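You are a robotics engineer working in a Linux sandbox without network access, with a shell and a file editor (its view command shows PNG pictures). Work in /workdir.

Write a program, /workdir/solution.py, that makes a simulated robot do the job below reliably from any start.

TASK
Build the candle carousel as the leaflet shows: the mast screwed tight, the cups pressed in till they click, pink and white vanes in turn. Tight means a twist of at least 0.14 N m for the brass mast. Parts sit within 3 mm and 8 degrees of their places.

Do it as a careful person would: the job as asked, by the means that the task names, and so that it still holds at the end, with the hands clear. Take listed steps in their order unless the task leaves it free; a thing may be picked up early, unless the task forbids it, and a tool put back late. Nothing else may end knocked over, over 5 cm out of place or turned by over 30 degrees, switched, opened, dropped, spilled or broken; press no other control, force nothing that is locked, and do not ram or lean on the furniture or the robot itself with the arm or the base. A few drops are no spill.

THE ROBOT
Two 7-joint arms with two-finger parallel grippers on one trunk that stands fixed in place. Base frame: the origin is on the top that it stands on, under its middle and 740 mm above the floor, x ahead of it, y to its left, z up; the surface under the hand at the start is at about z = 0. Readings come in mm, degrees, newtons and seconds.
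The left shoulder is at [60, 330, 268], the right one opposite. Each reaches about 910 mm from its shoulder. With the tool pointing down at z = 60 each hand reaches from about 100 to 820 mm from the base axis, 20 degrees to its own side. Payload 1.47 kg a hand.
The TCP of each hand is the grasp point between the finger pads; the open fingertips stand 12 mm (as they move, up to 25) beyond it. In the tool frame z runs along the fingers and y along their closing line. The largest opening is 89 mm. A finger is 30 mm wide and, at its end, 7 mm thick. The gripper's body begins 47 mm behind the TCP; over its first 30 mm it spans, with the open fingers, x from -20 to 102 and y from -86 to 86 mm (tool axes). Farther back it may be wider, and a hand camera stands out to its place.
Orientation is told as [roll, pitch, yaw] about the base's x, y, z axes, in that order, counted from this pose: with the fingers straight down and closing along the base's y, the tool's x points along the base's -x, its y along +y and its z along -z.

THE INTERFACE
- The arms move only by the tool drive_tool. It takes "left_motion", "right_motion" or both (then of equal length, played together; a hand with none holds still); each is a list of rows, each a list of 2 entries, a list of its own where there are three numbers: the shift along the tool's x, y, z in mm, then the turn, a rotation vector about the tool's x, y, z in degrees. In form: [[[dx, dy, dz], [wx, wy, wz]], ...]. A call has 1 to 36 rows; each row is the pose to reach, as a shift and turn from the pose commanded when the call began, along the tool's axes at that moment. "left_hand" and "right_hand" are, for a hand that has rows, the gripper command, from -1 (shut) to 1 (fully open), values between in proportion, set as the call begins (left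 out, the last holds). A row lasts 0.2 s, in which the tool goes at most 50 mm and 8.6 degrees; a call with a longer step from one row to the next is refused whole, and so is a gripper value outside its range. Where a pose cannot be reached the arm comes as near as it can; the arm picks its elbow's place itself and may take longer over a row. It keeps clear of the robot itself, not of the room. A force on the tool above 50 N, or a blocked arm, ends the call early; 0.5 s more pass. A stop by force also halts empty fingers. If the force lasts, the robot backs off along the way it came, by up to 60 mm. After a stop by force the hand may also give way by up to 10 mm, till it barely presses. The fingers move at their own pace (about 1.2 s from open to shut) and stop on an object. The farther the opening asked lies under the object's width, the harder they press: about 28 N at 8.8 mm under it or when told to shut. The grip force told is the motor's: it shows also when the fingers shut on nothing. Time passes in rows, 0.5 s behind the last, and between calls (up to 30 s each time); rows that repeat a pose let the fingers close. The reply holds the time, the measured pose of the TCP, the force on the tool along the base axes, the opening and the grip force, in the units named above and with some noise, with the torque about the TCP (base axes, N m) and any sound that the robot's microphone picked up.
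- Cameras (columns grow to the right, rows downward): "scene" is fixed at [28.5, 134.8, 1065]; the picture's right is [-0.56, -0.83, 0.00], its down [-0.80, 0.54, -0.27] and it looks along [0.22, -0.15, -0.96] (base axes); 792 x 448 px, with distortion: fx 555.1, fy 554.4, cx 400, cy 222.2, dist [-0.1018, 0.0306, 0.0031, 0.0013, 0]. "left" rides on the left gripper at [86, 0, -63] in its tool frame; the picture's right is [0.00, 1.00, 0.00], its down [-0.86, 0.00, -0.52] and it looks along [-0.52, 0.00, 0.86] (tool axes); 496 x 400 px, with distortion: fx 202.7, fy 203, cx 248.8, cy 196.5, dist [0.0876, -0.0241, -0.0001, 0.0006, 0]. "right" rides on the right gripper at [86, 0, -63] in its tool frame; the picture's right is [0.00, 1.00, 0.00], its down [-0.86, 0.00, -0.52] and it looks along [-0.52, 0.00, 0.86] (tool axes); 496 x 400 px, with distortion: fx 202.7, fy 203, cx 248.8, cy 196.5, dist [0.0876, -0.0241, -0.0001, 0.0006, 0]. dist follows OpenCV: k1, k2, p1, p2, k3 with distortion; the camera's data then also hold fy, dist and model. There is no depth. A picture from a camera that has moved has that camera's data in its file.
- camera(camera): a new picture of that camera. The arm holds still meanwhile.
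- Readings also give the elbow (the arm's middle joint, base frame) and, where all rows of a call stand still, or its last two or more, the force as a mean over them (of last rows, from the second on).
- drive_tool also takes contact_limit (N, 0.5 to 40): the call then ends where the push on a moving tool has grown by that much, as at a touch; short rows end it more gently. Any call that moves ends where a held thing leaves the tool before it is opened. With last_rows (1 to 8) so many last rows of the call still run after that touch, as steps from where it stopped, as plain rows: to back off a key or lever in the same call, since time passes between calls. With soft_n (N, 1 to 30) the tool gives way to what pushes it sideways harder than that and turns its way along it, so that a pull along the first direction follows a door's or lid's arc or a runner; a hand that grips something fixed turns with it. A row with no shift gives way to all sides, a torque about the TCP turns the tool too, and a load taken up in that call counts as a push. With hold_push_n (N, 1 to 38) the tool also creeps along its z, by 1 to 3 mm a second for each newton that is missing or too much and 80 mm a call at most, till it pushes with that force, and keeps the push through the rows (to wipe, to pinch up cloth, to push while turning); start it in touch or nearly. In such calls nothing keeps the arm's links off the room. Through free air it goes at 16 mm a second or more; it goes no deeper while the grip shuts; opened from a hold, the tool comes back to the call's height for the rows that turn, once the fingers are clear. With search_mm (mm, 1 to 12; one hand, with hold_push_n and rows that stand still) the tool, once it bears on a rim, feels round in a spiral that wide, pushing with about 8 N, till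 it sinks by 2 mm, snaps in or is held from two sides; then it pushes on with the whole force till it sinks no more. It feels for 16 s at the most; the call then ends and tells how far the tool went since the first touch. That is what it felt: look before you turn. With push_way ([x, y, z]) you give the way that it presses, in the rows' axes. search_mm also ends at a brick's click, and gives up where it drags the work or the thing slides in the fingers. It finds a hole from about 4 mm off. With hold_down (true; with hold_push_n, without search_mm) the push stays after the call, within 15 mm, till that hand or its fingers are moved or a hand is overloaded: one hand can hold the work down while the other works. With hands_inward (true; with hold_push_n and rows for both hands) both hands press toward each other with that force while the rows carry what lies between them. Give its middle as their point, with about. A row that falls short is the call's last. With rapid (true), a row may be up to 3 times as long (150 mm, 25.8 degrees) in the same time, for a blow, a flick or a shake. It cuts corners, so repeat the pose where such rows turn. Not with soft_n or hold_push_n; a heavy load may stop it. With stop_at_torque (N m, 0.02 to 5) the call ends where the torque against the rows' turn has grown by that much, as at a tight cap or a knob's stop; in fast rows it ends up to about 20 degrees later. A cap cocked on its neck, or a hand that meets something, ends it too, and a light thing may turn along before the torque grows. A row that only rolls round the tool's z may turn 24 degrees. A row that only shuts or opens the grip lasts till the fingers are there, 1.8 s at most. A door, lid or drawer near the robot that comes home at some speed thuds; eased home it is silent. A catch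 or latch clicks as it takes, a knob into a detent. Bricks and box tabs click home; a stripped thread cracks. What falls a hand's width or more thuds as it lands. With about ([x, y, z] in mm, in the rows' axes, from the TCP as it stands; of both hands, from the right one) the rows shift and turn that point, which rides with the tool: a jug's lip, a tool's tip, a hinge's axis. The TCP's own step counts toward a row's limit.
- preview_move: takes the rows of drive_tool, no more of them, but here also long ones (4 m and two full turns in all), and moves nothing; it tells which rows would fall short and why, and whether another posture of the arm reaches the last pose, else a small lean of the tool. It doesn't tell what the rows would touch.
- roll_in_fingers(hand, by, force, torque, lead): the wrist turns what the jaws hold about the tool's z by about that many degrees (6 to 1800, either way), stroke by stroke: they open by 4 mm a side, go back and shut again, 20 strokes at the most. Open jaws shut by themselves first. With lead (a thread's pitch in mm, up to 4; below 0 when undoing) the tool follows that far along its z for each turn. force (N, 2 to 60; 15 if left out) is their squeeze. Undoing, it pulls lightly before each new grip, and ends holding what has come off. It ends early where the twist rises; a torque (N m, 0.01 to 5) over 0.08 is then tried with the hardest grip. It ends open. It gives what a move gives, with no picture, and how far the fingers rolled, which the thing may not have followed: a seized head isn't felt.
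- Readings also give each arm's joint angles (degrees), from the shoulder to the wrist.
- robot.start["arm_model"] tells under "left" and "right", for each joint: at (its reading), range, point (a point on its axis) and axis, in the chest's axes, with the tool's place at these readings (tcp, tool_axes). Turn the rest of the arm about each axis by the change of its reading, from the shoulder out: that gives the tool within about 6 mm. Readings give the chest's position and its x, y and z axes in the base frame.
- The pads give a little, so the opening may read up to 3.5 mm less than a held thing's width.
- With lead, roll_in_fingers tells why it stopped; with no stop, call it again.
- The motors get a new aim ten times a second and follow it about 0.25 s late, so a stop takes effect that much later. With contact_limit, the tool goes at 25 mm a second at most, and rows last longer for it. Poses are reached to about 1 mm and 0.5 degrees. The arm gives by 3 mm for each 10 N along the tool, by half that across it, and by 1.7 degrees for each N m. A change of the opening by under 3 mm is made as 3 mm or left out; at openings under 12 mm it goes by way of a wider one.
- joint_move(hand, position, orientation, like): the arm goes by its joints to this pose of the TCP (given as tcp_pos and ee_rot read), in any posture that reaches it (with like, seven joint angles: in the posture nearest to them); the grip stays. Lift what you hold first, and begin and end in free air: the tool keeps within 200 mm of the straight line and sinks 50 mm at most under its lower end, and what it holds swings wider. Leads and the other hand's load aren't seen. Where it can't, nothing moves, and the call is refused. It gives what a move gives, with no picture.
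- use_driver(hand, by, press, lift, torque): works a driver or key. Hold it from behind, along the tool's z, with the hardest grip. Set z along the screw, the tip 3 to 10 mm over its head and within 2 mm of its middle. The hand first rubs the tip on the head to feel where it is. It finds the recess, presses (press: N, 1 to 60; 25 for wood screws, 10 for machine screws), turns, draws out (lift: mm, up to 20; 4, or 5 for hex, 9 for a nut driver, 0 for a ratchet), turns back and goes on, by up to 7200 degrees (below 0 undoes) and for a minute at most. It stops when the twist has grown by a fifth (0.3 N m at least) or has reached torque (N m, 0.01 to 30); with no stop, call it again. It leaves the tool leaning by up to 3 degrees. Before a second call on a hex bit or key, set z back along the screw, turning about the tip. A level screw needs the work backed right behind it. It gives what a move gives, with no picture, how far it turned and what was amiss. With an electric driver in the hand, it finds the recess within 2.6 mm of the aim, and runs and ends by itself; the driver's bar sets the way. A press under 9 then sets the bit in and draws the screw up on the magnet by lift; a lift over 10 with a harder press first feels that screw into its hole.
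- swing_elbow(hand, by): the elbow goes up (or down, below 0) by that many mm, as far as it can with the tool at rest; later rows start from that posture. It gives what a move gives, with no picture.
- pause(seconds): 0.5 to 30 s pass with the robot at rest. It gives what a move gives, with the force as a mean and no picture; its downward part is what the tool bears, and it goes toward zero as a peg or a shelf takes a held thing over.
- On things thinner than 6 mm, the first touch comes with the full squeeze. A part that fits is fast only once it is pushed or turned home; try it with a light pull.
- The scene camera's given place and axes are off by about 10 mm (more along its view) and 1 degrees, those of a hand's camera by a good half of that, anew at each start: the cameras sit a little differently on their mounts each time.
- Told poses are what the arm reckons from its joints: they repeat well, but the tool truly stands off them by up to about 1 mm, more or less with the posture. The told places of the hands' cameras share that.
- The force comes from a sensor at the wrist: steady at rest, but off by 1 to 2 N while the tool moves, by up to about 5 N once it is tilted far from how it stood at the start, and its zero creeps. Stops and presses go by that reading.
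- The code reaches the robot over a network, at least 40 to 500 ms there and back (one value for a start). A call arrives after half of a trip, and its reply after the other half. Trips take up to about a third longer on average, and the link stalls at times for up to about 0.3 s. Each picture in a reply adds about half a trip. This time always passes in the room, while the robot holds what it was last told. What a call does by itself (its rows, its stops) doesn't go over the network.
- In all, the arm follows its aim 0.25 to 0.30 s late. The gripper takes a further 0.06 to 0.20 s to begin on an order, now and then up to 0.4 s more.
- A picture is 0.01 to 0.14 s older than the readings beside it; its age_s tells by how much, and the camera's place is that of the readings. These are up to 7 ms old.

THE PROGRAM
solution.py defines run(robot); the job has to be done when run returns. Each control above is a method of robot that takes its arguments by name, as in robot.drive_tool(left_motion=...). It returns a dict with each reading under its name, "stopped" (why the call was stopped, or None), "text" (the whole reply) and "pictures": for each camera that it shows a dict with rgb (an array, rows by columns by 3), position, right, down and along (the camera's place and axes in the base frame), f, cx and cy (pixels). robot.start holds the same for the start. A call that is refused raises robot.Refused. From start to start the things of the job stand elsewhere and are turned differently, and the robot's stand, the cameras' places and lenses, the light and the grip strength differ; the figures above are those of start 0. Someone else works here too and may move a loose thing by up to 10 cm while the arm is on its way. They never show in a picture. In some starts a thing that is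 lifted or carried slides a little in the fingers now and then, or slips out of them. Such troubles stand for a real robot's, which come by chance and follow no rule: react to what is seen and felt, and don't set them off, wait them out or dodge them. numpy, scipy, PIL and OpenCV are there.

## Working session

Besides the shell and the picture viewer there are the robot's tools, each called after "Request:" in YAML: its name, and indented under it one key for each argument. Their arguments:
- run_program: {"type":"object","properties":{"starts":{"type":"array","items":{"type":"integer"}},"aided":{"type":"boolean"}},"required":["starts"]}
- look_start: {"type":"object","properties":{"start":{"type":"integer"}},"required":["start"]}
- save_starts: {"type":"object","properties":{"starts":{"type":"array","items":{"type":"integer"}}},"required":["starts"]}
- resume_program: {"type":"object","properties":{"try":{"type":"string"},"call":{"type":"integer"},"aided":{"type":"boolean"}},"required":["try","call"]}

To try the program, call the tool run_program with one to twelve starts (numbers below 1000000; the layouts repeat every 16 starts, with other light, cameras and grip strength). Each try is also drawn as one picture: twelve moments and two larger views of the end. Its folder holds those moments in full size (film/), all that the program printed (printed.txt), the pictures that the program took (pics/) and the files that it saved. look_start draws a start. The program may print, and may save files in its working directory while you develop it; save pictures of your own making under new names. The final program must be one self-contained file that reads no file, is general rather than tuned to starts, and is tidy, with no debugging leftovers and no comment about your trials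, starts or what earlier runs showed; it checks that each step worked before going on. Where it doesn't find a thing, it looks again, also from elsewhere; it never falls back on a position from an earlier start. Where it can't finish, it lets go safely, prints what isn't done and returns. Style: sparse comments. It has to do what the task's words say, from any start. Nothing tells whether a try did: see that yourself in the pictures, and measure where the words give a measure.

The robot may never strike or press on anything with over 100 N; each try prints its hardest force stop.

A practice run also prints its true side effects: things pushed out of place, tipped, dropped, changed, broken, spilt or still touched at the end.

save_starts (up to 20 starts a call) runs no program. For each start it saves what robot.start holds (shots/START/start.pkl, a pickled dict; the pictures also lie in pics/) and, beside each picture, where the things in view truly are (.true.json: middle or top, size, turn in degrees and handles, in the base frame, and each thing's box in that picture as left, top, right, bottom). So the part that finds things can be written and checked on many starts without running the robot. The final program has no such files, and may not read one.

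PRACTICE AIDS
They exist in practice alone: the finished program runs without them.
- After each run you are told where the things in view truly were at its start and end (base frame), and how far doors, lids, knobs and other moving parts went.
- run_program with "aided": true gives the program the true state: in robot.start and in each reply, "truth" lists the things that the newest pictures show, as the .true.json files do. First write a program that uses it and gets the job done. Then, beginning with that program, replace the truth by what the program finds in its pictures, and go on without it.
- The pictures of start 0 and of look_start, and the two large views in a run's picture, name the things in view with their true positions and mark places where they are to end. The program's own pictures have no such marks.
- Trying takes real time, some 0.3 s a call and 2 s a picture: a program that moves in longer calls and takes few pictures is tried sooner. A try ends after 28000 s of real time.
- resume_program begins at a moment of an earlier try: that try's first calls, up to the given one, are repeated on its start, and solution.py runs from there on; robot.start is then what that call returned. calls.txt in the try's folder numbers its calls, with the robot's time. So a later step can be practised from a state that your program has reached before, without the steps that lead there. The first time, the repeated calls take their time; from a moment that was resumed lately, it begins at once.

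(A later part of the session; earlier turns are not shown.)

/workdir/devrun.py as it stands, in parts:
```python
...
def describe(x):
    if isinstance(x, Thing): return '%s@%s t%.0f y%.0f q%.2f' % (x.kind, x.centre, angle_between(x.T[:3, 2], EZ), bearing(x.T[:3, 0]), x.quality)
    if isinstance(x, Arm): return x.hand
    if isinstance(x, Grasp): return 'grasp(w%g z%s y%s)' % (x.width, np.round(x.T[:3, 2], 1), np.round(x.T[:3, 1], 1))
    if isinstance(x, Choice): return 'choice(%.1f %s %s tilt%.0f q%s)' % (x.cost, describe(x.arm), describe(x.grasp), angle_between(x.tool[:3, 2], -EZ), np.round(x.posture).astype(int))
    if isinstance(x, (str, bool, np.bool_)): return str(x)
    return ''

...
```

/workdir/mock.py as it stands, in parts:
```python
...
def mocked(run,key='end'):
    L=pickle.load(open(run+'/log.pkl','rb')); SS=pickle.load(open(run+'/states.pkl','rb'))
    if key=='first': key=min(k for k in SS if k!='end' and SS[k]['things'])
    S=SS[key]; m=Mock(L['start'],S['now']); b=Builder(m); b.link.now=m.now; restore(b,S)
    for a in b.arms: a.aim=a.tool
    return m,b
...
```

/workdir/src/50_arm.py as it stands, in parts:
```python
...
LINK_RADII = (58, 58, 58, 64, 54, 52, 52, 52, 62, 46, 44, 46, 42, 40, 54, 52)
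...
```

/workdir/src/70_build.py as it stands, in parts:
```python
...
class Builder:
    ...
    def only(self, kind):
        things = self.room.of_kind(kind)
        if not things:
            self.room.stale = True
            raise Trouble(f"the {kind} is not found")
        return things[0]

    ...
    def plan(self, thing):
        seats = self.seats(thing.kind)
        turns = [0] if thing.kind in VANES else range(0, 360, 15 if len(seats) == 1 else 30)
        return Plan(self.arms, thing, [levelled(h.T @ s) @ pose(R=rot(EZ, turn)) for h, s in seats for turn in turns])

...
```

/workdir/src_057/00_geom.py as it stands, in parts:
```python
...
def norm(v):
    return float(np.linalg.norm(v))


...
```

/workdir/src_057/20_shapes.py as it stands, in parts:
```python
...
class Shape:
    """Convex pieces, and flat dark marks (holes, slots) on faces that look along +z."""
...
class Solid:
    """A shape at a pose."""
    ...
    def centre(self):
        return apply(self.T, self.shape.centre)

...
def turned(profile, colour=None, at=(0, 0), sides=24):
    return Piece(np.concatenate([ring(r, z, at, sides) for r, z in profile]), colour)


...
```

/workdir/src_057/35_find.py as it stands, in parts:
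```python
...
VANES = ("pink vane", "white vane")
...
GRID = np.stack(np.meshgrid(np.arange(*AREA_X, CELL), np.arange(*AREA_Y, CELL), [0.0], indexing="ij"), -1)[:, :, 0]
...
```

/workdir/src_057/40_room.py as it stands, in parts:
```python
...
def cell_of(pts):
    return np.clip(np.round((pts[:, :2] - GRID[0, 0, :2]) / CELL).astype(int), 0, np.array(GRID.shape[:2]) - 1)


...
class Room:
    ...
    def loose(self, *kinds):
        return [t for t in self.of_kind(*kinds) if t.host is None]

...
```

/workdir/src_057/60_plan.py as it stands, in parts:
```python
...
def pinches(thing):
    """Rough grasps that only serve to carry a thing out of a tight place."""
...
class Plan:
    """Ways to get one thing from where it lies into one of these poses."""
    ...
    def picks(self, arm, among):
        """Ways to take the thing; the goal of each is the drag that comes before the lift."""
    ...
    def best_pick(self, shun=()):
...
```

```bash
cd /workdir; for s in 116 120 121 123 124 125; do echo == $s; grep -h "leant\|REFUSED" runs/062_start$s/trace.txt | cut -c1-200; done; awk '/mount a hub/{f=1} f' runs/062_start116/trace.txt | grep "==== step\|best_pick\|TROUBLE\|found\|>> slide\|>> take" | cut -c1-210 | head -70
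```

```text
== 116
== 120
== 121
# 580 joint_move REFUSED it found no way there; nothing moved
== 123
== 124
== 125
==== step at call 562 mount a hub cpu 139
   best_pick hub@[ 297.9 -305.5   46. ] t0 y75 q0.90 choice(1.9 right grasp(w16 z[-0. -0. -1.] y[-0.9 -0.5  0. ]) tilt0 q[  6 -33   0 173   0  40  -9])
   best_pick hub@[ 297.8 -305.7   45.8] t0 y75 q0.85 choice(1.9 right grasp(w16 z[-0. -0. -1.] y[-0.9 -0.5  0. ]) tilt0 q[  6 -33   0 173   0  40  -9])
>> take hub@[ 297.8 -305.7   45.8] t0 y75 q0.85 choice(1.9 right grasp(w16 z[-0. -0. -1.] y[-0.9 -0.5  0. ]) tilt0 q[  6 -33   0 173   0  40  -9]) 
==== step at call 603 mount a pink vane cpu 147
   best_pick white vane@[482.3 -70.9   9.1] t73 y86 q0.85 None
   best_pick white vane@[ 240.8 -131.8   15.1] t149 y6 q0.86 choice(8.5 right grasp(w12 z[ 0.  -0.3  1. ] y[1. 0. 0.]) tilt15 q[ 54  -8   0 160  -3  43 -40])
   best_pick white vane@[ 241.2 -132.    15.5] t150 y6 q0.88 choice(9.4 right grasp(w12 z[0.3 0.  1. ] y[0. 1. 0.]) tilt30 q[ 69  -1   0 155 -30  50  80])
>> take white vane@[ 241.2 -132.    15.5] t150 y6 q0.88 choice(9.4 right grasp(w12 z[0.3 0.  1. ] y[0. 1. 0.]) tilt30 q[ 69  -1   0 155 -30  50  80]) 
==== step at call 674 mount a pink vane cpu 170
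   best_pick pink vane@[ 341.7 -200.6   23. ] t41 y49 q0.86 choice(18.4 right grasp(w12 z[-0. -0. -1.] y[0. 1. 0.]) tilt41 q[  52   -4    1  159  -52   53 -138])
   best_pick pink vane@[ 342.  -200.5   23.5] t43 y49 q0.88 choice(12.2 right grasp(w12 z[ 0.3 -0.  -1. ] y[0. 1. 0.]) tilt41 q[  48  -17   -1  173  -78   40 -124])
>> take pink vane@[ 342.  -200.5   23.5] t43 y49 q0.88 choice(12.2 right grasp(w12 z[ 0.3 -0.  -1. ] y[0. 1. 0.]) tilt41 q[  48  -17   -1  173  -78   40 -124]) 
==== step at call 720 mount a pink vane cpu 177
   best_pick white vane@[482.3 -70.9   9.1] t73 y86 q0.85 None
   best_pick white vane@[ 469.6 -254.5   15.1] t79 y-32 q0.88 choice(13.8 right grasp(w12 z[ 0.   1.  -0.3] y[-1. -0.  0.]) tilt12 q[ 11  12   0 134   2  46 130])
   best_pick white vane@[ 470.3 -254.    16.6] t80 y-32 q0.87 choice(13.5 right grasp(w12 z[ 0.  1. -0.] y[1. 0. 0.]) tilt14 q[  6   7   1 144  26  33 -73])
>> take white vane@[ 470.3 -254.    16.6] t80 y-32 q0.87 choice(13.5 right grasp(w12 z[ 0.  1. -0.] y[1. 0. 0.]) tilt14 q[  6   7   1 144  26  33 -73]) 
==== step at call 785 mount a pink vane cpu 193
   best_pick pink vane@[ 477.2 -332.    17.2] t69 y93 q0.87 choice(14.4 right grasp(w12 z[ 0.   1.  -0.3] y[-1. -0.  0.]) tilt14 q[-10  18   1 130  19  40 -28])
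   best_pick pink vane@[ 477.2 -332.3   17.1] t69 y93 q0.85 choice(13.8 right grasp(w12 z[ 0.   1.  -0.3] y[-1. -0.  0.]) tilt14 q[-10  18   1 130  19  40 -28])
>> take pink vane@[ 477.2 -332.3   17.1] t69 y93 q0.85 choice(13.8 right grasp(w12 z[ 0.   1.  -0.3] y[-1. -0.  0.]) tilt14 q[-10  18   1 130  19  40 -28]) 
==== step at call 850 mount a pink vane cpu 205
   best_pick white vane@[482.3 -70.9   9.1] t73 y86 q0.85 None
   best_pick pink vane@[ 240.6 -460.1   12.1] t90 y177 q0.79 choice(18.2 right grasp(w12 z[ 0. -1.  0.] y[-1.  0. -0.]) tilt8 q[ -31  -11   -1  166   -8   31 -111])
   best_pick pink vane@[ 240.8 -460.2   12.9] t90 y177 q0.81 choice(18.3 right grasp(w12 z[ 0. -1.  0.] y[-1.  0. -0.]) tilt9 q[ -31  -10    0  165   -8   32 -111])
>> take pink vane@[ 240.8 -460.2   12.9] t90 y177 q0.81 choice(18.3 right grasp(w12 z[ 0. -1.  0.] y[-1.  0. -0.]) tilt9 q[ -31  -10    0  165   -8   32 -111]) 
==== step at call 910 mount a white vane cpu 236
   best_pick white vane@[482.3 -70.9   9.1] t73 y86 q0.85 None
   best_pick white vane@[482.3 -70.9   9.1] t73 y86 q0.85 None
   best_pick white vane@[482.4 -70.9   8.9] t73 y86 q0.81 None
>> slide white vane@[482.4 -70.9   8.9] t73 y86 q0.81 choice(0.8 right  tilt20 q[  19   16    2  136   44   25 -103])
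   best_pick white vane@[482.4 -67.    7.7] t74 y85 q0.65 None
!! TROUBLE in step no pink vane is found where it can be taken
==== step at call 946 mount a white vane cpu 296
   found base:0.80 mast:0.83 deck:0.67 hub:0.55 cup:0.71 cup:0.66 cup:0.69 cup:0.74 cand:0.65 cand:0.67 cand:0.63 cand:0.68 pink:0.85 pink:0.86 pink:0.84 whit:0.87 whit:0.90 vane:0.89 cand:0.94 whit:0.71
   best_pick white vane@[482.2 -68.9   9. ] t73 y85 q0.71 None
   best_pick white vane@[482.2 -68.9   9. ] t73 y85 q0.71 None
!! TROUBLE in step no pink vane is found where it can be taken
==== step at call 993 mount a white vane cpu 334
   found base:0.85 mast:0.83 deck:0.67 hub:0.62 cup:0.71 cup:0.66 cup:0.69 cup:0.74 cand:0.65 cand:0.67 cand:0.63 cand:0.68 pink:0.85 pink:0.86 pink:0.84 whit:0.87 whit:0.90 vane:0.88 cand:0.86 whit:0.63
   best_pick white vane@[482.  -68.6   8.6] t73 y85 q0.63 None
   best_pick white vane@[482.  -68.6   8.6] t73 y85 q0.63 None
!! TROUBLE in step no pink vane is found where it can be taken
==== step at call 1034 mount a white vane cpu 382
   found base:0.84 mast:0.83 deck:0.67 hub:0.65 cup:0.71 cup:0.66 cup:0.69 cup:0.74 cand:0.65 cand:0.67 cand:0.63 cand:0.68 pink:0.85 pink:0.86 pink:0.84 whit:0.87 whit:0.90 vane:0.81 cand:0.92 whit:0.88
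   best_pick white vane@[482.5 -68.7   9.5] t73 y85 q0.88 None
   best_pick white vane@[482.5 -68.7   9.5] t73 y85 q0.88 None
!! TROUBLE in step no pink vane is found where it can be taken
==== step at call 1099 mount a white vane cpu 432
   found base:0.79 mast:0.83 deck:0.67 hub:0.54 cup:0.71 cup:0.66 cup:0.69 cup:0.74 cand:0.65 cand:0.67 cand:0.63 cand:0.68 pink:0.85 pink:0.86 pink:0.84 whit:0.87 whit:0.90 vane:0.89 cand:0.93 whit:0.70
   best_pick white vane@[482.1 -68.9   9. ] t73 y85 q0.70 None
   best_pick white vane@[482.1 -68.9   9. ] t73 y85 q0.70 None
!! TROUBLE in step no pink vane is found where it can be taken
==== step at call 1143 mount a white vane cpu 469
   found base:0.84 mast:0.83 deck:0.67 hub:0.62 cup:0.71 cup:0.66 cup:0.69 cup:0.74 cand:0.65 cand:0.67 cand:0.63 cand:0.68 pink:0.85 pink:0.86 pink:0.84 whit:0.87 whit:0.90 vane:0.89 cand:0.85 whit:0.61
   best_pick white vane@[482.1 -68.5   8.4] t72 y86 q0.61 None
   best_pick white vane@[482.1 -68.5   8.4] t72 y86 q0.61 None
!! TROUBLE in step no pink vane is found where it can be taken
==== step at call 1184 mount a white vane cpu 519
   found base:0.86 mast:0.83 deck:0.67 hub:0.64 cup:0.71 cup:0.66 cup:0.69 cup:0.74 cand:0.65 cand:0.67 cand:0.63 cand:0.68 pink:0.85 pink:0.86 pink:0.84 whit:0.87 whit:0.90 vane:0.82 cand:0.92 whit:0.85
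   best_pick white vane@[482.4 -68.6   9.1] t73 y85 q0.85 None
   best_pick white vane@[482.4 -68.6   9.1] t73 y85 q0.85 None
   best_pick white vane@[482.2 -69.2   8.4] t73 y85 q0.86 None
>> slide white vane@[482.2 -69.2   8.4] t73 y85 q0.86 choice(5.6 right  tilt20 q[  11   16    2  136   42   28 -109])
   best_pick white vane@[482.3 -68.9   9.1] t73 y85 q0.85 None
!! TROUBLE in step no pink vane is found where it can be taken
```

View /workdir/runs/062_start116/film.png

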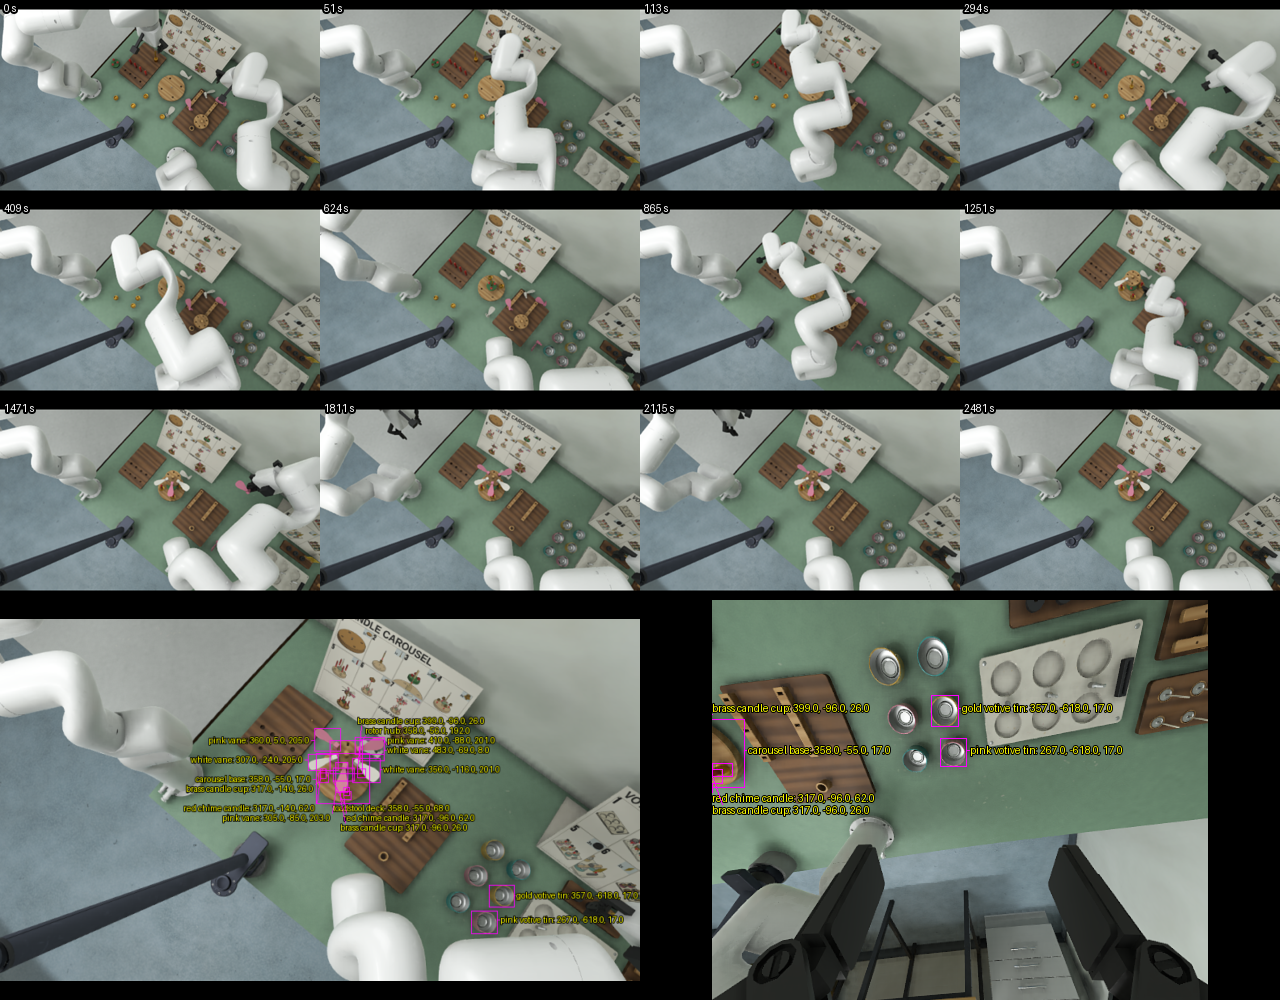

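```bash
cd /workdir && cat why.py; cat src/40_room.py; sed -n 1,119p src/60_plan.py
```

```text
def why(self, goal, posture=None):
    q = self.chain.postures([goal])[0][0] if posture is None else posture
    start, solids = self.tool, self.obstacles()
    sl=lambda T,q:self.slack(solids,T,self.gap,q,self.held is not None)
    print('WHY', self.hand, start[:3,3], np.round(self.posture), '%.0f'%sl(start,self.posture), '->', goal[:3,3], np.round(q), '%.0f'%sl(goal,q))
    for h in (340,400,470):
        up=self.way_out(solids,start,self.posture,h,3); down=self.way_out(solids,goal,q,h,3)
        print(' h',h,'up',up and np.round(up[1]),'down',down and np.round(down[1]))
_ot=Arm.travel
def _travel(s,g,p=None):
    try: return _ot(s,g,p)
    except Trouble:
        why(s,g,p); raise
if os.environ.get('WHY'): Arm.travel=_travel


# ---------------------------------------------------------------- the room

def cell_of(pts):
    return np.clip(np.round((pts[:, :2] - GRID[0, 0, :2]) / CELL).astype(int), 0, np.array(GRID.shape[:2]) - 1)


def clearance(solids, pts, reach):
    out = np.full(len(pts), reach, float)
    low, high = pts.min(0) - reach, pts.max(0) + reach
    for solid in solids:
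        centre, radius = solid.centre, solid.shape.radius
        if (centre > low - radius).all() and (centre < high + radius).all():
            near = np.flatnonzero(((pts - centre) ** 2).sum(1) < (radius + reach) ** 2)
            if len(near):
                out[near] = np.minimum(out[near], solid.distance(pts[near], reach))
    return out


class Room:
    """The things that are known, and a height map of all else on the table."""

    SPREADS = np.array([0, 4, 8, 12, 20, 32, 48, 64, 88], np.float32)

    def __init__(self):
        self.things, self.stale = [], True
        self.trunk = [Solid(Shape([turned([(38, 0), (38, 900)], sides=12), turned([(62, 0), (62, 20)], sides=12)]), pose())]
        self.tops = np.zeros(GRID.shape[:2] + self.SPREADS.shape, np.float32)
        self.mat = np.zeros(GRID.shape[:2], bool)

    def of_kind(self, *kinds):
        return [t for t in self.things if t.kind in kinds]

    def loose(self, *kinds):
        return [t for t in self.of_kind(*kinds) if t.host is None]

    def carried_by(self, host):
        return [u for t in self.things if t.host is host for u in [t] + self.carried_by(t)]

    def move(self, thing, T):
        change = T @ inv(thing.T)
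        for t in [thing] + self.carried_by(thing):
            t.T = change @ t.T

    def clearance(self, solids, pts, reach):
        above = np.minimum(pts[:, 2:] - self.tops[tuple(cell_of(pts).T)], self.SPREADS).max(1)
        return np.minimum(above, clearance(solids, pts, reach))

    def map_clutter(self, views, posts):
        """Space is free where some view looks through it onto the mat, the base or a tray."""
        def votes(masks, pts):
            pixels = [v.project(pts) for v in views]
            return sum(v.shows(uv) * sample(mask, uv).astype(int) for v, mask, uv in zip(views, masks, pixels))

        free = [cv2.morphologyEx((v.score("mat") > 110).astype(np.uint8), cv2.MORPH_OPEN, np.ones((3, 3))) for v in views]
        mat = cv2.morphologyEx((votes(free, GRID) > 1).astype(np.uint8), cv2.MORPH_OPEN, disc(16))
        self.mat = mat > 0
        if mat.any():
            cv2.fillConvexPoly(mat, cv2.convexHull(cv2.findNonZero(mat)), 1)
        for view, mask in zip(views, free):
            for thing in self.of_kind(*FLAT):
                mask |= cv2.dilate(view.draw(thing.shape.pieces, thing.T), np.ones((7, 7)))
        solid = (votes(free, GRID) == 0) & (np.maximum.accumulate(cv2.erode(mat, disc(8)), 0) > 0) & (GRID[..., 0] > 20)
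        for post in posts:
            solid &= np.linalg.norm((GRID - post)[..., :2], axis=2) > 85
        known = np.zeros(solid.shape, np.uint8)
        for thing in self.of_kind(*ROUND, *VANES):
            cv2.fillConvexPoly(known, cv2.convexHull(cell_of(apply(thing.T, thing.shape.points))[:, ::-1].astype(np.int32)), 1)
        solid = cv2.morphologyEx(solid.astype(np.uint8) & (1 - cv2.dilate(known, disc(9))), cv2.MORPH_OPEN, disc(5)) > 0
        # What no view can rule out is taken to rise steeply away from the robot.
        depth = np.cumsum(solid, 0)
        limit = np.minimum(45 + 1.6 * CELL * (depth - np.maximum.accumulate(depth * ~solid, 0)), 260)
        heights = np.zeros(solid.shape, np.float32)
        for z in np.concatenate([np.arange(0, 60, 6), np.arange(60, 260, 14)]):
            cells = np.argwhere(solid & (limit > z))
            if len(cells):
                i, j = np.resize(cells, (len(cells) // 1000 + 1, 1000, 2)).transpose(2, 0, 1)
                hidden = votes(free, GRID[i, j] + z * EZ) == 0
                heights[i[hidden], j[hidden]] = z + (6 if z < 60 else 14)
        if self.mat.any():  # a wall may stand at the mat's far edge
            heights[GRID[..., 0] > GRID[self.mat][:, 0].max() - 50] = 1000
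        self.tops = np.stack([cv2.dilate(heights, disc(r)) for r in self.SPREADS], -1)


# ---------------------------------------------------------------- grasps

class Grasp:
    """A tool pose in a thing's frame; with a final one the thing can be put in its place."""

    def __init__(self, point, closing, approach, width, cost, final=False, aside=0.0, family=None):
        R = frame(approach, closing)
        self.T = pose(point - R @ [aside, 0, finger_tip(width)], R)
        self.span, self.width, self.cost, self.final, self.family = width, width, cost, final, family or self
        self.opening = max(width + 11, 14)

    def rough(self, width):
        """Marks that the thing may shift as the fingers shut, down to that width."""
        self.width = width
        return self

    def narrowed(self):
        """The same grasp with the fingers less wide open, for tight places."""
        twin = copy.copy(self)
        twin.opening, twin.cost = max(self.span + 6, 13), self.cost + 5
        return twin


# Width, height at which the fingertips cross the axis, lean from the axis, and how far off their middle they cross it.
ROUND_GRIPS = {
    "mast": [(8, 98, 0, 0), (24, 6, 48, -2), (24, 10, 40, 6)],
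    "deck": [(57.4, 5.5, 41, 10), (57.4, 5.5, 50, 11), (57.4, 9, 180, 0)],
    "cup": [(19.4, 14.3, 0, 0), (19.4, 17, 25, 8), (19.4, 18.5, 48, 9), (19.4, 20, 25, -4), (19.4, 21, 36, -9),
            (9.4, 8, 180, 0), (9.4, 4.5, 130, -8)],
    "candle": [(13, 43, 0, 0), (13, 43, 25, 0), (13, 35, 48, -7.5), (13, 28, 132, 7.5)],
    "hub": [(16, 46, 0, 0), (16, 48, 25, 7), (16, 20, 180, 0), (16, 18, 155, -7)],
}


def round_grasps(kind):
    found = []
    for rank, (width, height, lean, aside) in enumerate(ROUND_GRIPS[kind]):
        final = lean < 90 and (kind != "cup" or aside >= 0)  # a cup is pressed in by its dish
        for side in (1, -1):
            family = None
            for yaw in range(0, 360, 15 if lean < 90 else 30):
                R = rot(EZ, yaw) @ rot(EY, lean)
                cost = 4 * bool(rank) + (lean > 0 and side > 0)
                found.append(Grasp(height * EZ, side * R[:, 1], -R[:, 2], width, cost, final, -side * aside, family))
                family = found[-1].family
    return found


def lattice(*spans):
    return np.array(list(itertools.product(*(np.arange(a + 0.5, b) if b > a else [a] for a, b in spans))))


def face_grasps(normal, width, face, reaches, cost):
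    """Grasps on two faces of a vane that leave the top of its block to the other hand."""
    keep_out = np.concatenate([SHAPES[VANES[0]].points, box((-16, 16), (-18, 18), (14, 70)).surface(5)])
    found = []
    for way, reach in itertools.product(range(0, 360, 18), reaches):
        R = frame(rot(normal, way) @ np.cross(normal, EX if normal[0] == 0 else EY), normal)
        across, depth, fitting = face @ R[:, 0], face @ R[:, 2], []
        for middle in np.arange(across.min() - 11, across.max() + 11, 1.5):
            under = np.abs(across - middle) < 15
            tips = depth[under].min() + reach - 0.5
            area = (under & (depth < tips)).sum()
            point = R @ [middle, face[0] @ normal, tips]
            grasp = Grasp(point, normal, R[:, 2], width, 0)
            pts = apply(inv(grasp.T), keep_out)
            if area > 28 and all(fingers(gap)[0].distance(pts, 2).min() > 1.2 for gap in (grasp.opening, width + 3)):
                fitting.append((point, area))
        for k in {0, len(fitting) // 2, len(fitting) - 1} if fitting else ():
            point, area = fitting[k]
            family = found[0].family if found else None
            found += [Grasp(point, s * normal, R[:, 2], width, cost + 100 / area, family=family) for s in (1, -1)]
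    return found


@functools.lru_cache(maxsize=None)
def vane_grasps():
    found, on_block = [], ((0, 13), (0, 15.5), (-18, 13.5), (18, 14), (0, 17.5), (-30, 15), (30, 16))
    for side, (lean, tips) in itertools.product((1, -1), on_block):
        R = rot(EY, lean)
        cost = abs(lean) / 9 + 2.5 * (side < 0) + max(tips - 15, 0) * 2
        found.append(Grasp(tips * EZ, side * EY, -R[:, 2], 12, cost, True, -side * (1.5 + 0.12 * max(lean, 0))))
    blade = apply(BLADE, lattice((22, 66), (-16, 16), (0, 0)))
    blade = blade[SHAPES[VANES[0]].distance(blade) < -0.5]
    return (found + face_grasps(EX, 12, lattice((0, 0), (-6, 6), (0, 11)), (6, 8, 10), 0)
            + face_grasps(EY, 12, lattice((-6, 6), (0, 0), (0, 11)), (7, 10), 0)
            + face_grasps(EY, 3.6, lattice((-4, 4), (0, 0), (-PEG_LENGTH, 0)), (7, 11), 1.5)
            + face_grasps(BLADE[:3, 2], 2, blade, (9, 16), 1.5))


def rim_pinches():
    """A cup's rim between the very fingertips."""
    turns = [rot(EZ, yaw) @ rot(EY, 64) for yaw in range(0, 360, 6)]
    return [Grasp(CUP_TOP * EZ, R[:, 1], -R[:, 2], 19.4, 10, aside=-2).rough(17) for R in turns]


def low_pinches(thing, heights, width):
    """Across the axis at one of these heights, with the corners of the pads just over the ground."""
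    pts, found = thing.shape.points, []
    ground = apply(thing.T, pts)[:, 2].min() + 2
    for height, yaw, pitch in itertools.product(heights, range(0, 360, 10), (-35, -20, 20, 35, 50, 62)):
        R = thing.T[:3, :3].T @ tool_down(yaw, pitch)
        point = height * EZ + 2.5 * R[:, 2]
        aside = np.sign(pitch) * min((apply(thing.T, point)[2] - ground) / math.sin(math.radians(abs(pitch))) - 15, 8)
        x, y, z = ((pts - point) @ R).T
        y = y[(np.abs(x + aside) < 15) & (z < 0)]
        if abs(aside) < 12.5 and np.ptp(y) < 2 * thing.shape.high[0] + 9:
            middle = point + R[:, 1] * (y.min() + y.max()) / 2
            found.append(Grasp(middle, R[:, 1], R[:, 2], np.ptp(y), 12, aside=aside).rough(width))
    return found


@functools.lru_cache(maxsize=None)
def vane_pinches():
    """Across the blade or the block; the pads may roll the vane till they meet on its blade."""
    pts, found = SHAPES[VANES[0]].points, []
    for roll, lean, along in itertools.product(range(0, 360, 15), (0, -20, 20, -40, 40), (-8, 40, 52, 64)):
```

```bash
cd /workdir && cat > t96.py <<'E'
import sys; sys.argv=sys.argv[:1]
exec(open('mock.py').read())
import matplotlib
E
cat > t96.py <<'E'
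import sys; sys.argv=sys.argv[:1]
exec(open('mock.py').read())
m,b=mocked('runs/062_start116',603)
v=[t for t in b.room.loose(*VANES) if norm(t.centre-[482,-71,9])<10][0]
def report(tag):
    P=b.plan(v); p=P.best_pick(); print(tag,'pick',describe(p) if p else None, [len(P.picks(a,P.grasps)) for a in b.arms],'pinch',[len(P.picks(a,pinches(v))) for a in b.arms],flush=True)
report('now')
LR=LINK_RADII; LINK_RADII=LR[:10]+(1,)*6
report('old links'); LINK_RADII=LR
tops=b.room.tops; b.room.tops=tops*0
report('no clutter'); b.room.tops=tops
H=tops[...,0]
print('x:',GRID[::5,0,0][ (GRID[::5,0,0]>470)&(GRID[::5,0,0]<660)])
for y in range(-200,80,20):
    j=cell_of(np.array([[0,y,0.]]))[0,1]; print(y, H[::5,j][(GRID[::5,0,0]>470)&(GRID[::5,0,0]<660)].astype(int))
E
python t96.py; ls runs/*start{4,20,36,100,116}/trace.txt 2>/dev/null; grep -h "best_pick white vane@\[48" runs/052_start20/trace.txt runs/054_start36/trace.txt | cut -c1-200
```

```text
now pick None [0, 0] pinch [0, 0]
old links pick None [0, 0] pinch [0, 0]
no clutter pick choice(11.6 left grasp(w12 z[ 0.   1.  -0.3] y[-1. -0.  0.]) tilt2 q[46 41  0 92 -2 47 42]) [22, 40] pinch [40, 40]
x: [480. 500. 520. 540. 560. 580. 600. 620. 640.]
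-200 [  0   0   0  48  88 130 158 186 228]
-180 [  0   0   0  60 102 130 158 186 228]
-160 [  0   0   0  60 102 130 158 186 228]
-140 [  0   0   0  60 102 130 158 186 228]
-120 [  0   0   0  74 102 130 172 200 228]
-100 [  0   0   0  74 102 130 172 200 228]
-80 [  0   0   0  74 102 130 172 200 228]
-60 [  0   0   0  74 102 130 172 200 228]
-40 [  0   0   0  74 102 130 172 200 228]
-20 [  0   0   0  74 102 130 172 200 228]
0 [  0   0   0  74 102 130 172 200 228]
20 [  0   0   0  74 102 130 172 200 228]
40 [  0   0   0  74 102 130 172 200 228]
60 [  0   0   0  74 102 130 172 200 228]
runs/029_start4/trace.txt
runs/037_start4/trace.txt
runs/043_start4/trace.txt
runs/052_start20/trace.txt
runs/054_start36/trace.txt
runs/062_start116/trace.txt
   best_pick white vane@[482.8 -71.8   9.3] t74 y86 q0.87 choice(23.4 right grasp(w12 z[ 0.   1.  -0.3] y[1. 0. 0.]) tilt2 q[  18   22    9  126   -6   31 -144])
   best_pick white vane@[482.4 -71.3   9.1] t74 y86 q0.86 choice(23.4 right grasp(w12 z[ 0.   1.  -0.3] y[1. 0. 0.]) tilt3 q[  17   21   10  127   -6   30 -144])
```

```bash
cd /workdir && grep -A22 ">> slide" runs/062_start116/trace.txt | cut -c1-190 | grep -v "joint\| cam " | head -50; grep -h "white vane@\[4[789]" runs/054_start36/trace.txt runs/052_start20/trace.txt| cut -c1-170; cat runs/056_start100/printed.txt
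```

```text
>> slide white vane@[482.4 -70.9   8.9] t73 y86 q0.81 choice(0.8 right  tilt20 q[  19   16    2  136   44   25 -103])
# 926 R drive 2 right_h=-1.0 t1712 [ 479.5 -163.2  130.7] [  0 -22  90] F [ 1.  -0.2 -1.6] g 0.0
# 927 R drive 2  t1713 [ 479.7 -162.7  140.4] [  0 -22  90] F [ 1.1 -0.2 -1.5] g 0.0
# 928 R drive 14  t1716 [ 478.3 -160.4  139.6] [-21   0 177] F [ 1.2  0.  -1.2] g 0.0
# 929 R drive 14  t1720 [ 475.2 -158.4  139.5] [  0  20 -96] F [ 1.  -0.2 -1.1] g 0.0
# 930 R drive 3  t1721 [ 476.4 -158.7   82.5] [  0  20 -96] F [ 1.2 -0.2 -1.5] g 0.0
# 931 R drive 11 contact=4 t1724 [ 478.  -141.4   35.7] [  0  20 -96] F [ 1.6 -0.4 -1.4] g 0.0
# 932 R drive 15 contact=2 t1726 [ 477.8 -141.    28.1] [  0  20 -96] F [ 1.5 -0.2 -1.1] g 0.0 stopped in row 7 (right hand): TOUCH as much as 
# 933 R drive 29 hold_pu=2 contact=8 t1729 [ 475.4 -127.7   28.2] [  0  20 -96] F [ 1.1 -0.3 -0.9] g 0.0 stopped in row 14 (right hand): TOUCH as much as
# 934 R drive 4  t1731 [ 475.6 -128.5   33.8] [  0  20 -96] F [ 1.2 -0.3 -1.4] g 0.0
# 935 R drive 7  t1733 [ 473.9 -145.4   80.9] [  0  20 -96] F [ 1.4 -0.1 -1.4] g 0.0
# 936 R drive 2  t1734 [ 473.8 -145.7  111.1] [  0  20 -96] F [ 1.2  0.2 -1.3] g 0.0
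# 937 R drive 2 right_h=1.0 t1736 [ 473.9 -145.6  110.9] [  0  20 -96] F [ 1.2  0.1 -1.4] g 88.9
@@ READY rose [ 0.  -0.2 30. ] from close_views
# 938 R drive 7  t1739 [ 474.1 -145.5  340.5] [  0  20 -96] F [ 1.2 -0.2 -1.7] g 88.9
# 939 R drive 5  t1740 [481.  -10.4 339.5] [  0   0 -90] F [ 1.4 -0.6 -1.5] g 88.9
# 940 R drive 6  t1742 [481.4 -10.9 156.5] [  0   0 -90] F [ 1.6 -0.2 -1. ] g 88.9
# 942 R drive 3  t1744 [482.  -11.1 200.5] [  0   0 -90] F [ 1.4 -0.4 -1.2] g 88.9
# 943 R drive 14  t1747 [478.5 -77.4 199.7] [ -12   -3 -178] F [ 1.5 -0.1 -1.5] g 88.9
# 944 R drive 15  t1751 [ 476.2 -142.8  200.6] [  0 -22  90] F [ 0.9 -0.1 -1.6] g 88.9
# 945 R drive 3  t1752 [ 475.3 -143.2  130.4] [  0 -22  90] F [ 1.3 -0.3 -1.5] g 88.9
--
>> slide white vane@[482.2 -69.2   8.4] t73 y85 q0.86 choice(5.6 right  tilt20 q[  11   16    2  136   42   28 -109])
# 1259 R drive 2 right_h=-1.0 t2410 [445.    0.7 221.1] [  0   0 -60] F [ 1.1 -0.7 -1.3] g 0.0
# 1260 R drive 3  t2411 [445.3   0.7 270.6] [  0   0 -60] F [ 1.1 -0.7 -1.7] g 0.0
# 1261 R drive 7  t2413 [ 485.7 -215.   269.5] [  0  20 -96] F [ 1.2 -0.4 -1.7] g 0.0
# 1262 R drive 6  t2415 [ 485.4 -214.6   82. ] [  0  20 -96] F [ 1.2 -0.8 -1.6] g 0.0
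# 1263 R drive 11 contact=4 t2418 [ 488.3 -197.6   35.7] [  0  20 -96] F [ 1.  -0.2 -1.5] g 0.0
# 1264 R drive 15 contact=2 t2420 [ 488.2 -197.7   27.9] [  0  20 -96] F [ 0.8 -0.4 -0.9] g 0.0 stopped in row 7 (right hand): TOUCH as much as 
# 1265 R drive 29 hold_pu=2 contact=8 t2422 [ 486.8 -187.1   28. ] [  0  20 -96] F [ 1.2 -0.4 -1.2] g 0.0 stopped in row 9 (right hand): TOUCH as much as 
# 1266 R drive 4  t2424 [ 486.4 -187.7   34.1] [  0  20 -96] F [ 0.7 -0.9 -1.6] g 0.0
# 1267 R drive 6  t2425 [ 484.2 -204.3   80.7] [  0  20 -96] F [ 1.  -0.4 -1.7] g 0.0
# 1268 R drive 2  t2426 [ 484.5 -205.2  110.7] [  0  20 -96] F [ 1.  -0.2 -1.4] g 0.0
# 1269 R drive 2 right_h=1.0 t2429 [ 484.4 -204.8  110.6] [  0  20 -96] F [ 1.1 -0.3 -1.5] g 88.9
@@ READY rose [ 0.2 -0.5 29.9] from close_views
# 1270 R drive 5  t2431 [ 484.6 -204.4  270.4] [  0  20 -96] F [ 1.2 -0.6 -1.6] g 88.9
# 1271 R drive 7  t2433 [476.4  21.  269.3] [  0   0 -90] F [ 1.3 -0.7 -1.8] g 88.9
# 1272 R drive 4  t2434 [476.4  20.9 155.7] [  0   0 -90] F [ 0.9 -0.6 -1.5] g 88.9
# 1274 R drive 3  t2436 [476.6  21.1 200.7] [  0   0 -90] F [ 1.2 -0.6 -1.6] g 88.9
# 1275 R drive 10  t2439 [508.3 -20.  210.6] [   0    0 -150] F [ 1.1 -0.3 -1.4] g 88.9
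# 1276 R drive 10  t2441 [539.5 -60.6 220.3] [  0   0 150] F [ 1.1 -0.7 -1.6] g 88.9
   track white vane@[482.3 -68.9   9.1] t73 y85 q0.85 True 
   best_pick white vane@[482.3 -68.9   9.1] t73 y85 q0.85 None
   best_pick white vane@[482.8 -71.8   9.3] t74 y86 q0.87 choice(23.4 right grasp(w12 z[ 0.   1.  -0.3] y[1. 0. 0.]) tilt2 q[  18   22    9  126   -6   31 -144])
   track white vane@[482.4 -71.3   9.1] t74 y86 q0.86 True TRUE [ 0.6  0.3 -1.1] t73 y86
   best_pick white vane@[482.4 -71.3   9.1] t74 y86 q0.86 choice(23.4 right grasp(w12 z[ 0.   1.  -0.3] y[1. 0. 0.]) tilt3 q[  17   21   10  127   -6   30 -144])
>> take white vane@[482.4 -71.3   9.1] t74 y86 q0.86 choice(23.4 right grasp(w12 z[ 0.   1.  -0.3] y[1. 0. 0.]) tilt3 q[  17   21   10  127   -6   30 -144]) 
   track white vane@[482.5 -71.5   9.2] t74 y86 q0.88 True TRUE [ 0.5  0.5 -1.2] t73 y86
The carousel is built.
```

```bash
cd /workdir && sed -n 1,192p src/20_shapes.py | grep -n "def \|^[A-Z_, ]* = \|\"hub\"\|\"candle\"\|\"base\"" | head -60; cat > t97.py <<'E'
import sys; RUNS=sys.argv[1].split(','); sys.argv=sys.argv[:1]
exec(open('mock.py').read())
HUBONLY=Shape([turned([(75,0),(75,110)]),turned([(15,100),(15,170)]),turned([(55,160),(55,230)])])
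ROTOR=Shape([turned([(70,0),(70,105)]),turned([(10,100),(10,170)]),turned([(105,175),(105,230)])])
for r in RUNS:
    m,b=mocked(glob.glob('runs/'+r+'*')[0],'first'); base=b.only('base'); out=[]
    for v in b.room.loose(*VANES):
        d=norm((v.centre-base.centre)[:2])
        if d>260: continue
        res=[]
        for ph in (None,HUBONLY,ROTOR):
            tr=b.room.trunk; b.room.trunk=tr+([Solid(ph,base.T)] if ph else [])
            t0=time.process_time(); P=Plan(b.arms,v,[]); pk=[c for a in b.arms for c in P.picks(a,P.grasps)]
            res.append('%d/%.0f'%(len(pk),min([c.cost for c in pk],default=99)))
            b.room.trunk=tr
        out.append('[%s d%.0f x%.0f: %s]'%(v.kind[0],d,v.centre[0],' '.join(res)))
    print(r,' '.join(out),'%.0fs'%(time.process_time()-t0),flush=True)
E
(timeout 570 python t97.py 058_start112,049_start17,052_start18,052_start19,062_start116,059_start117,059_start118,059_start119 > m1.txt 2>&1 & timeout 570 python t97.py 062_start120,062_start121,059_start122,062_start123,062_start124,062_start125,058_start110,045_start15 > m2.txt 2>&1; wait); cat m1.txt m2.txt
```

```text
8:    def __init__(self, vertices, colour=None):
14:    def distance(self, pts):
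17:    def surface(self, spacing):
30:    def __init__(self, pieces, marks=(), period=360, spacing=4.0):
40:    def points(self):
44:    def probes(self):
56:    def distance(self, pts, reach=20.0):
67:    def __init__(self, shape, T):
71:    def centre(self):
74:    def distance(self, pts, reach=20.0):
78:def box(x, y, z, colour=None):
82:def ring(r, z, at=(0, 0), sides=24):
87:def turned(profile, colour=None, at=(0, 0), sides=24):
92:def ball(radius):
96:def slab(length, width, height, corner, colour):
102:TRAY_TOP, RAIL_TOP, BASE_TOP, HOLE_RADIUS, BOSS_TOP, MAST_TOP = 12.0, 28.0, 22.0, 58.0, 30.0, 160.0
103:CUP_STEM, CUP_FLOOR, CUP_TOP = 9.0, 12.5, 26.0
104:HUB_BORE, HUB_FACE, SLOT_RADIUS, PEG_LENGTH = 24.0, 42.0, 30.0, 14.0
105:BLADE = pose([0, 0, 14.0], rot(EX, 30))
106:BLADE_EDGE = [(6, 3.8), (44, 16.0), (51, 15.9), (57, 15.2), (62, 12.4), (65.7, 6.0)]
109:def vane(colour):
117:def pads():
124:SLOT = np.array([(SLOT_RADIUS + x, y, HUB_FACE) for x, y in ((-4.8, -2.8), (4.8, -2.8), (4.8, 2.8), (-4.8, 2.8))])
125:SHAPES = {
126:    "base": Shape([turned([(79.5, 2), (79.5, 20.3), (78, BASE_TOP)], "wood", sides=72),
137:    "candle": Shape([turned([(6.5, 0), (6.5, 65), (2, 73)], "red"), turned([(1, 73), (1, 81)], sides=4)], period=0),
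138:    "hub": Shape([turned([(39.8, 25.5), (39.8, HUB_FACE)], "wood", sides=60), turned([(8, 0), (8, 25.5)]),
152:def rotor_shape(vanes):
154:    hub = SHAPES["hub"]
162:def finger_swing(gap):
166:def finger_tip(gap):
172:def fingers(gap):
185:def hand_body(camera):
058_start112 [p d182 x180: 21/5 1/7 1/7] [p d192 x429: 30/1 24/1 17/4] 1s
049_start17 [p d156 x351: 9/6 7/6 2/6] [w d196 x182: 19/6 12/6 12/6] [w d158 x178: 78/5 50/5 22/5] 1s
052_start18 [p d212 x200: 32/8 15/8 7/8] [p d174 x521: 0/99 0/99 0/99] [w d220 x185: 40/3 40/3 40/3] 2s
052_start19 [p d238 x332: 57/5 57/5 57/5] [w d233 x213: 80/3 80/3 80/3] 4s
062_start116 [p d147 x342: 12/8 2/8 0/99] [w d230 x470: 50/5 50/5 40/5] [w d127 x482: 16/5 0/99 0/99] [w d139 x241: 80/4 80/4 49/7] 3s
059_start117 [p d171 x506: 42/5 9/5 0/99] [w d154 x312: 78/5 8/11 2/11] 1s
059_start118 [p d237 x326: 80/3 75/3 64/3] [p d127 x241: 41/5 16/5 0/99] [w d148 x500: 14/5 0/99 0/99] [w d225 x204: 80/5 74/6 55/6] 2s
059_start119 [p d164 x501: 50/5 16/7 16/7] [w d187 x510: 24/5 8/7 0/99] [w d204 x381: 79/3 62/3 40/3] 3s
062_start120 [p d106 x317: 80/3 80/3 24/4] [w d232 x213: 21/6 21/6 21/6] [w d225 x397: 70/3 35/3 28/3] 2s
062_start121 [w d170 x191: 32/12 4/12 4/12] 1s
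059_start122 [p d145 x477: 30/5 0/99 0/99] [p d128 x481: 32/5 9/9 0/99] [w d190 x352: 80/3 66/3 57/3] [w d211 x467: 80/3 47/3 34/6] 1s
062_start123 [w d163 x484: 38/5 4/12 0/99] [w d229 x495: 0/99 0/99 0/99] [w d245 x207: 0/99 0/99 0/99] 1s
062_start124 [p d182 x442: 51/3 51/3 51/3] [p d209 x333: 80/3 80/3 65/3] [w d102 x384: 80/2 49/4 2/9] [w d247 x182: 80/3 67/3 57/3] 3s
062_start125 [p d195 x418: 15/14 3/16 0/99] [p d218 x104: 68/5 32/5 0/99] [w d155 x247: 80/3 80/3 80/4] 2s
058_start110 [p d214 x396: 40/3 40/3 40/3] [w d183 x356: 41/1 26/4 19/6] 2s
045_start15 [p d257 x462: 0/99 0/99 0/99] [p d209 x234: 21/6 21/6 10/9] [w d147 x309: 80/3 50/4 17/6] [w d197 x400: 28/1 13/3 11/4] 0s
```

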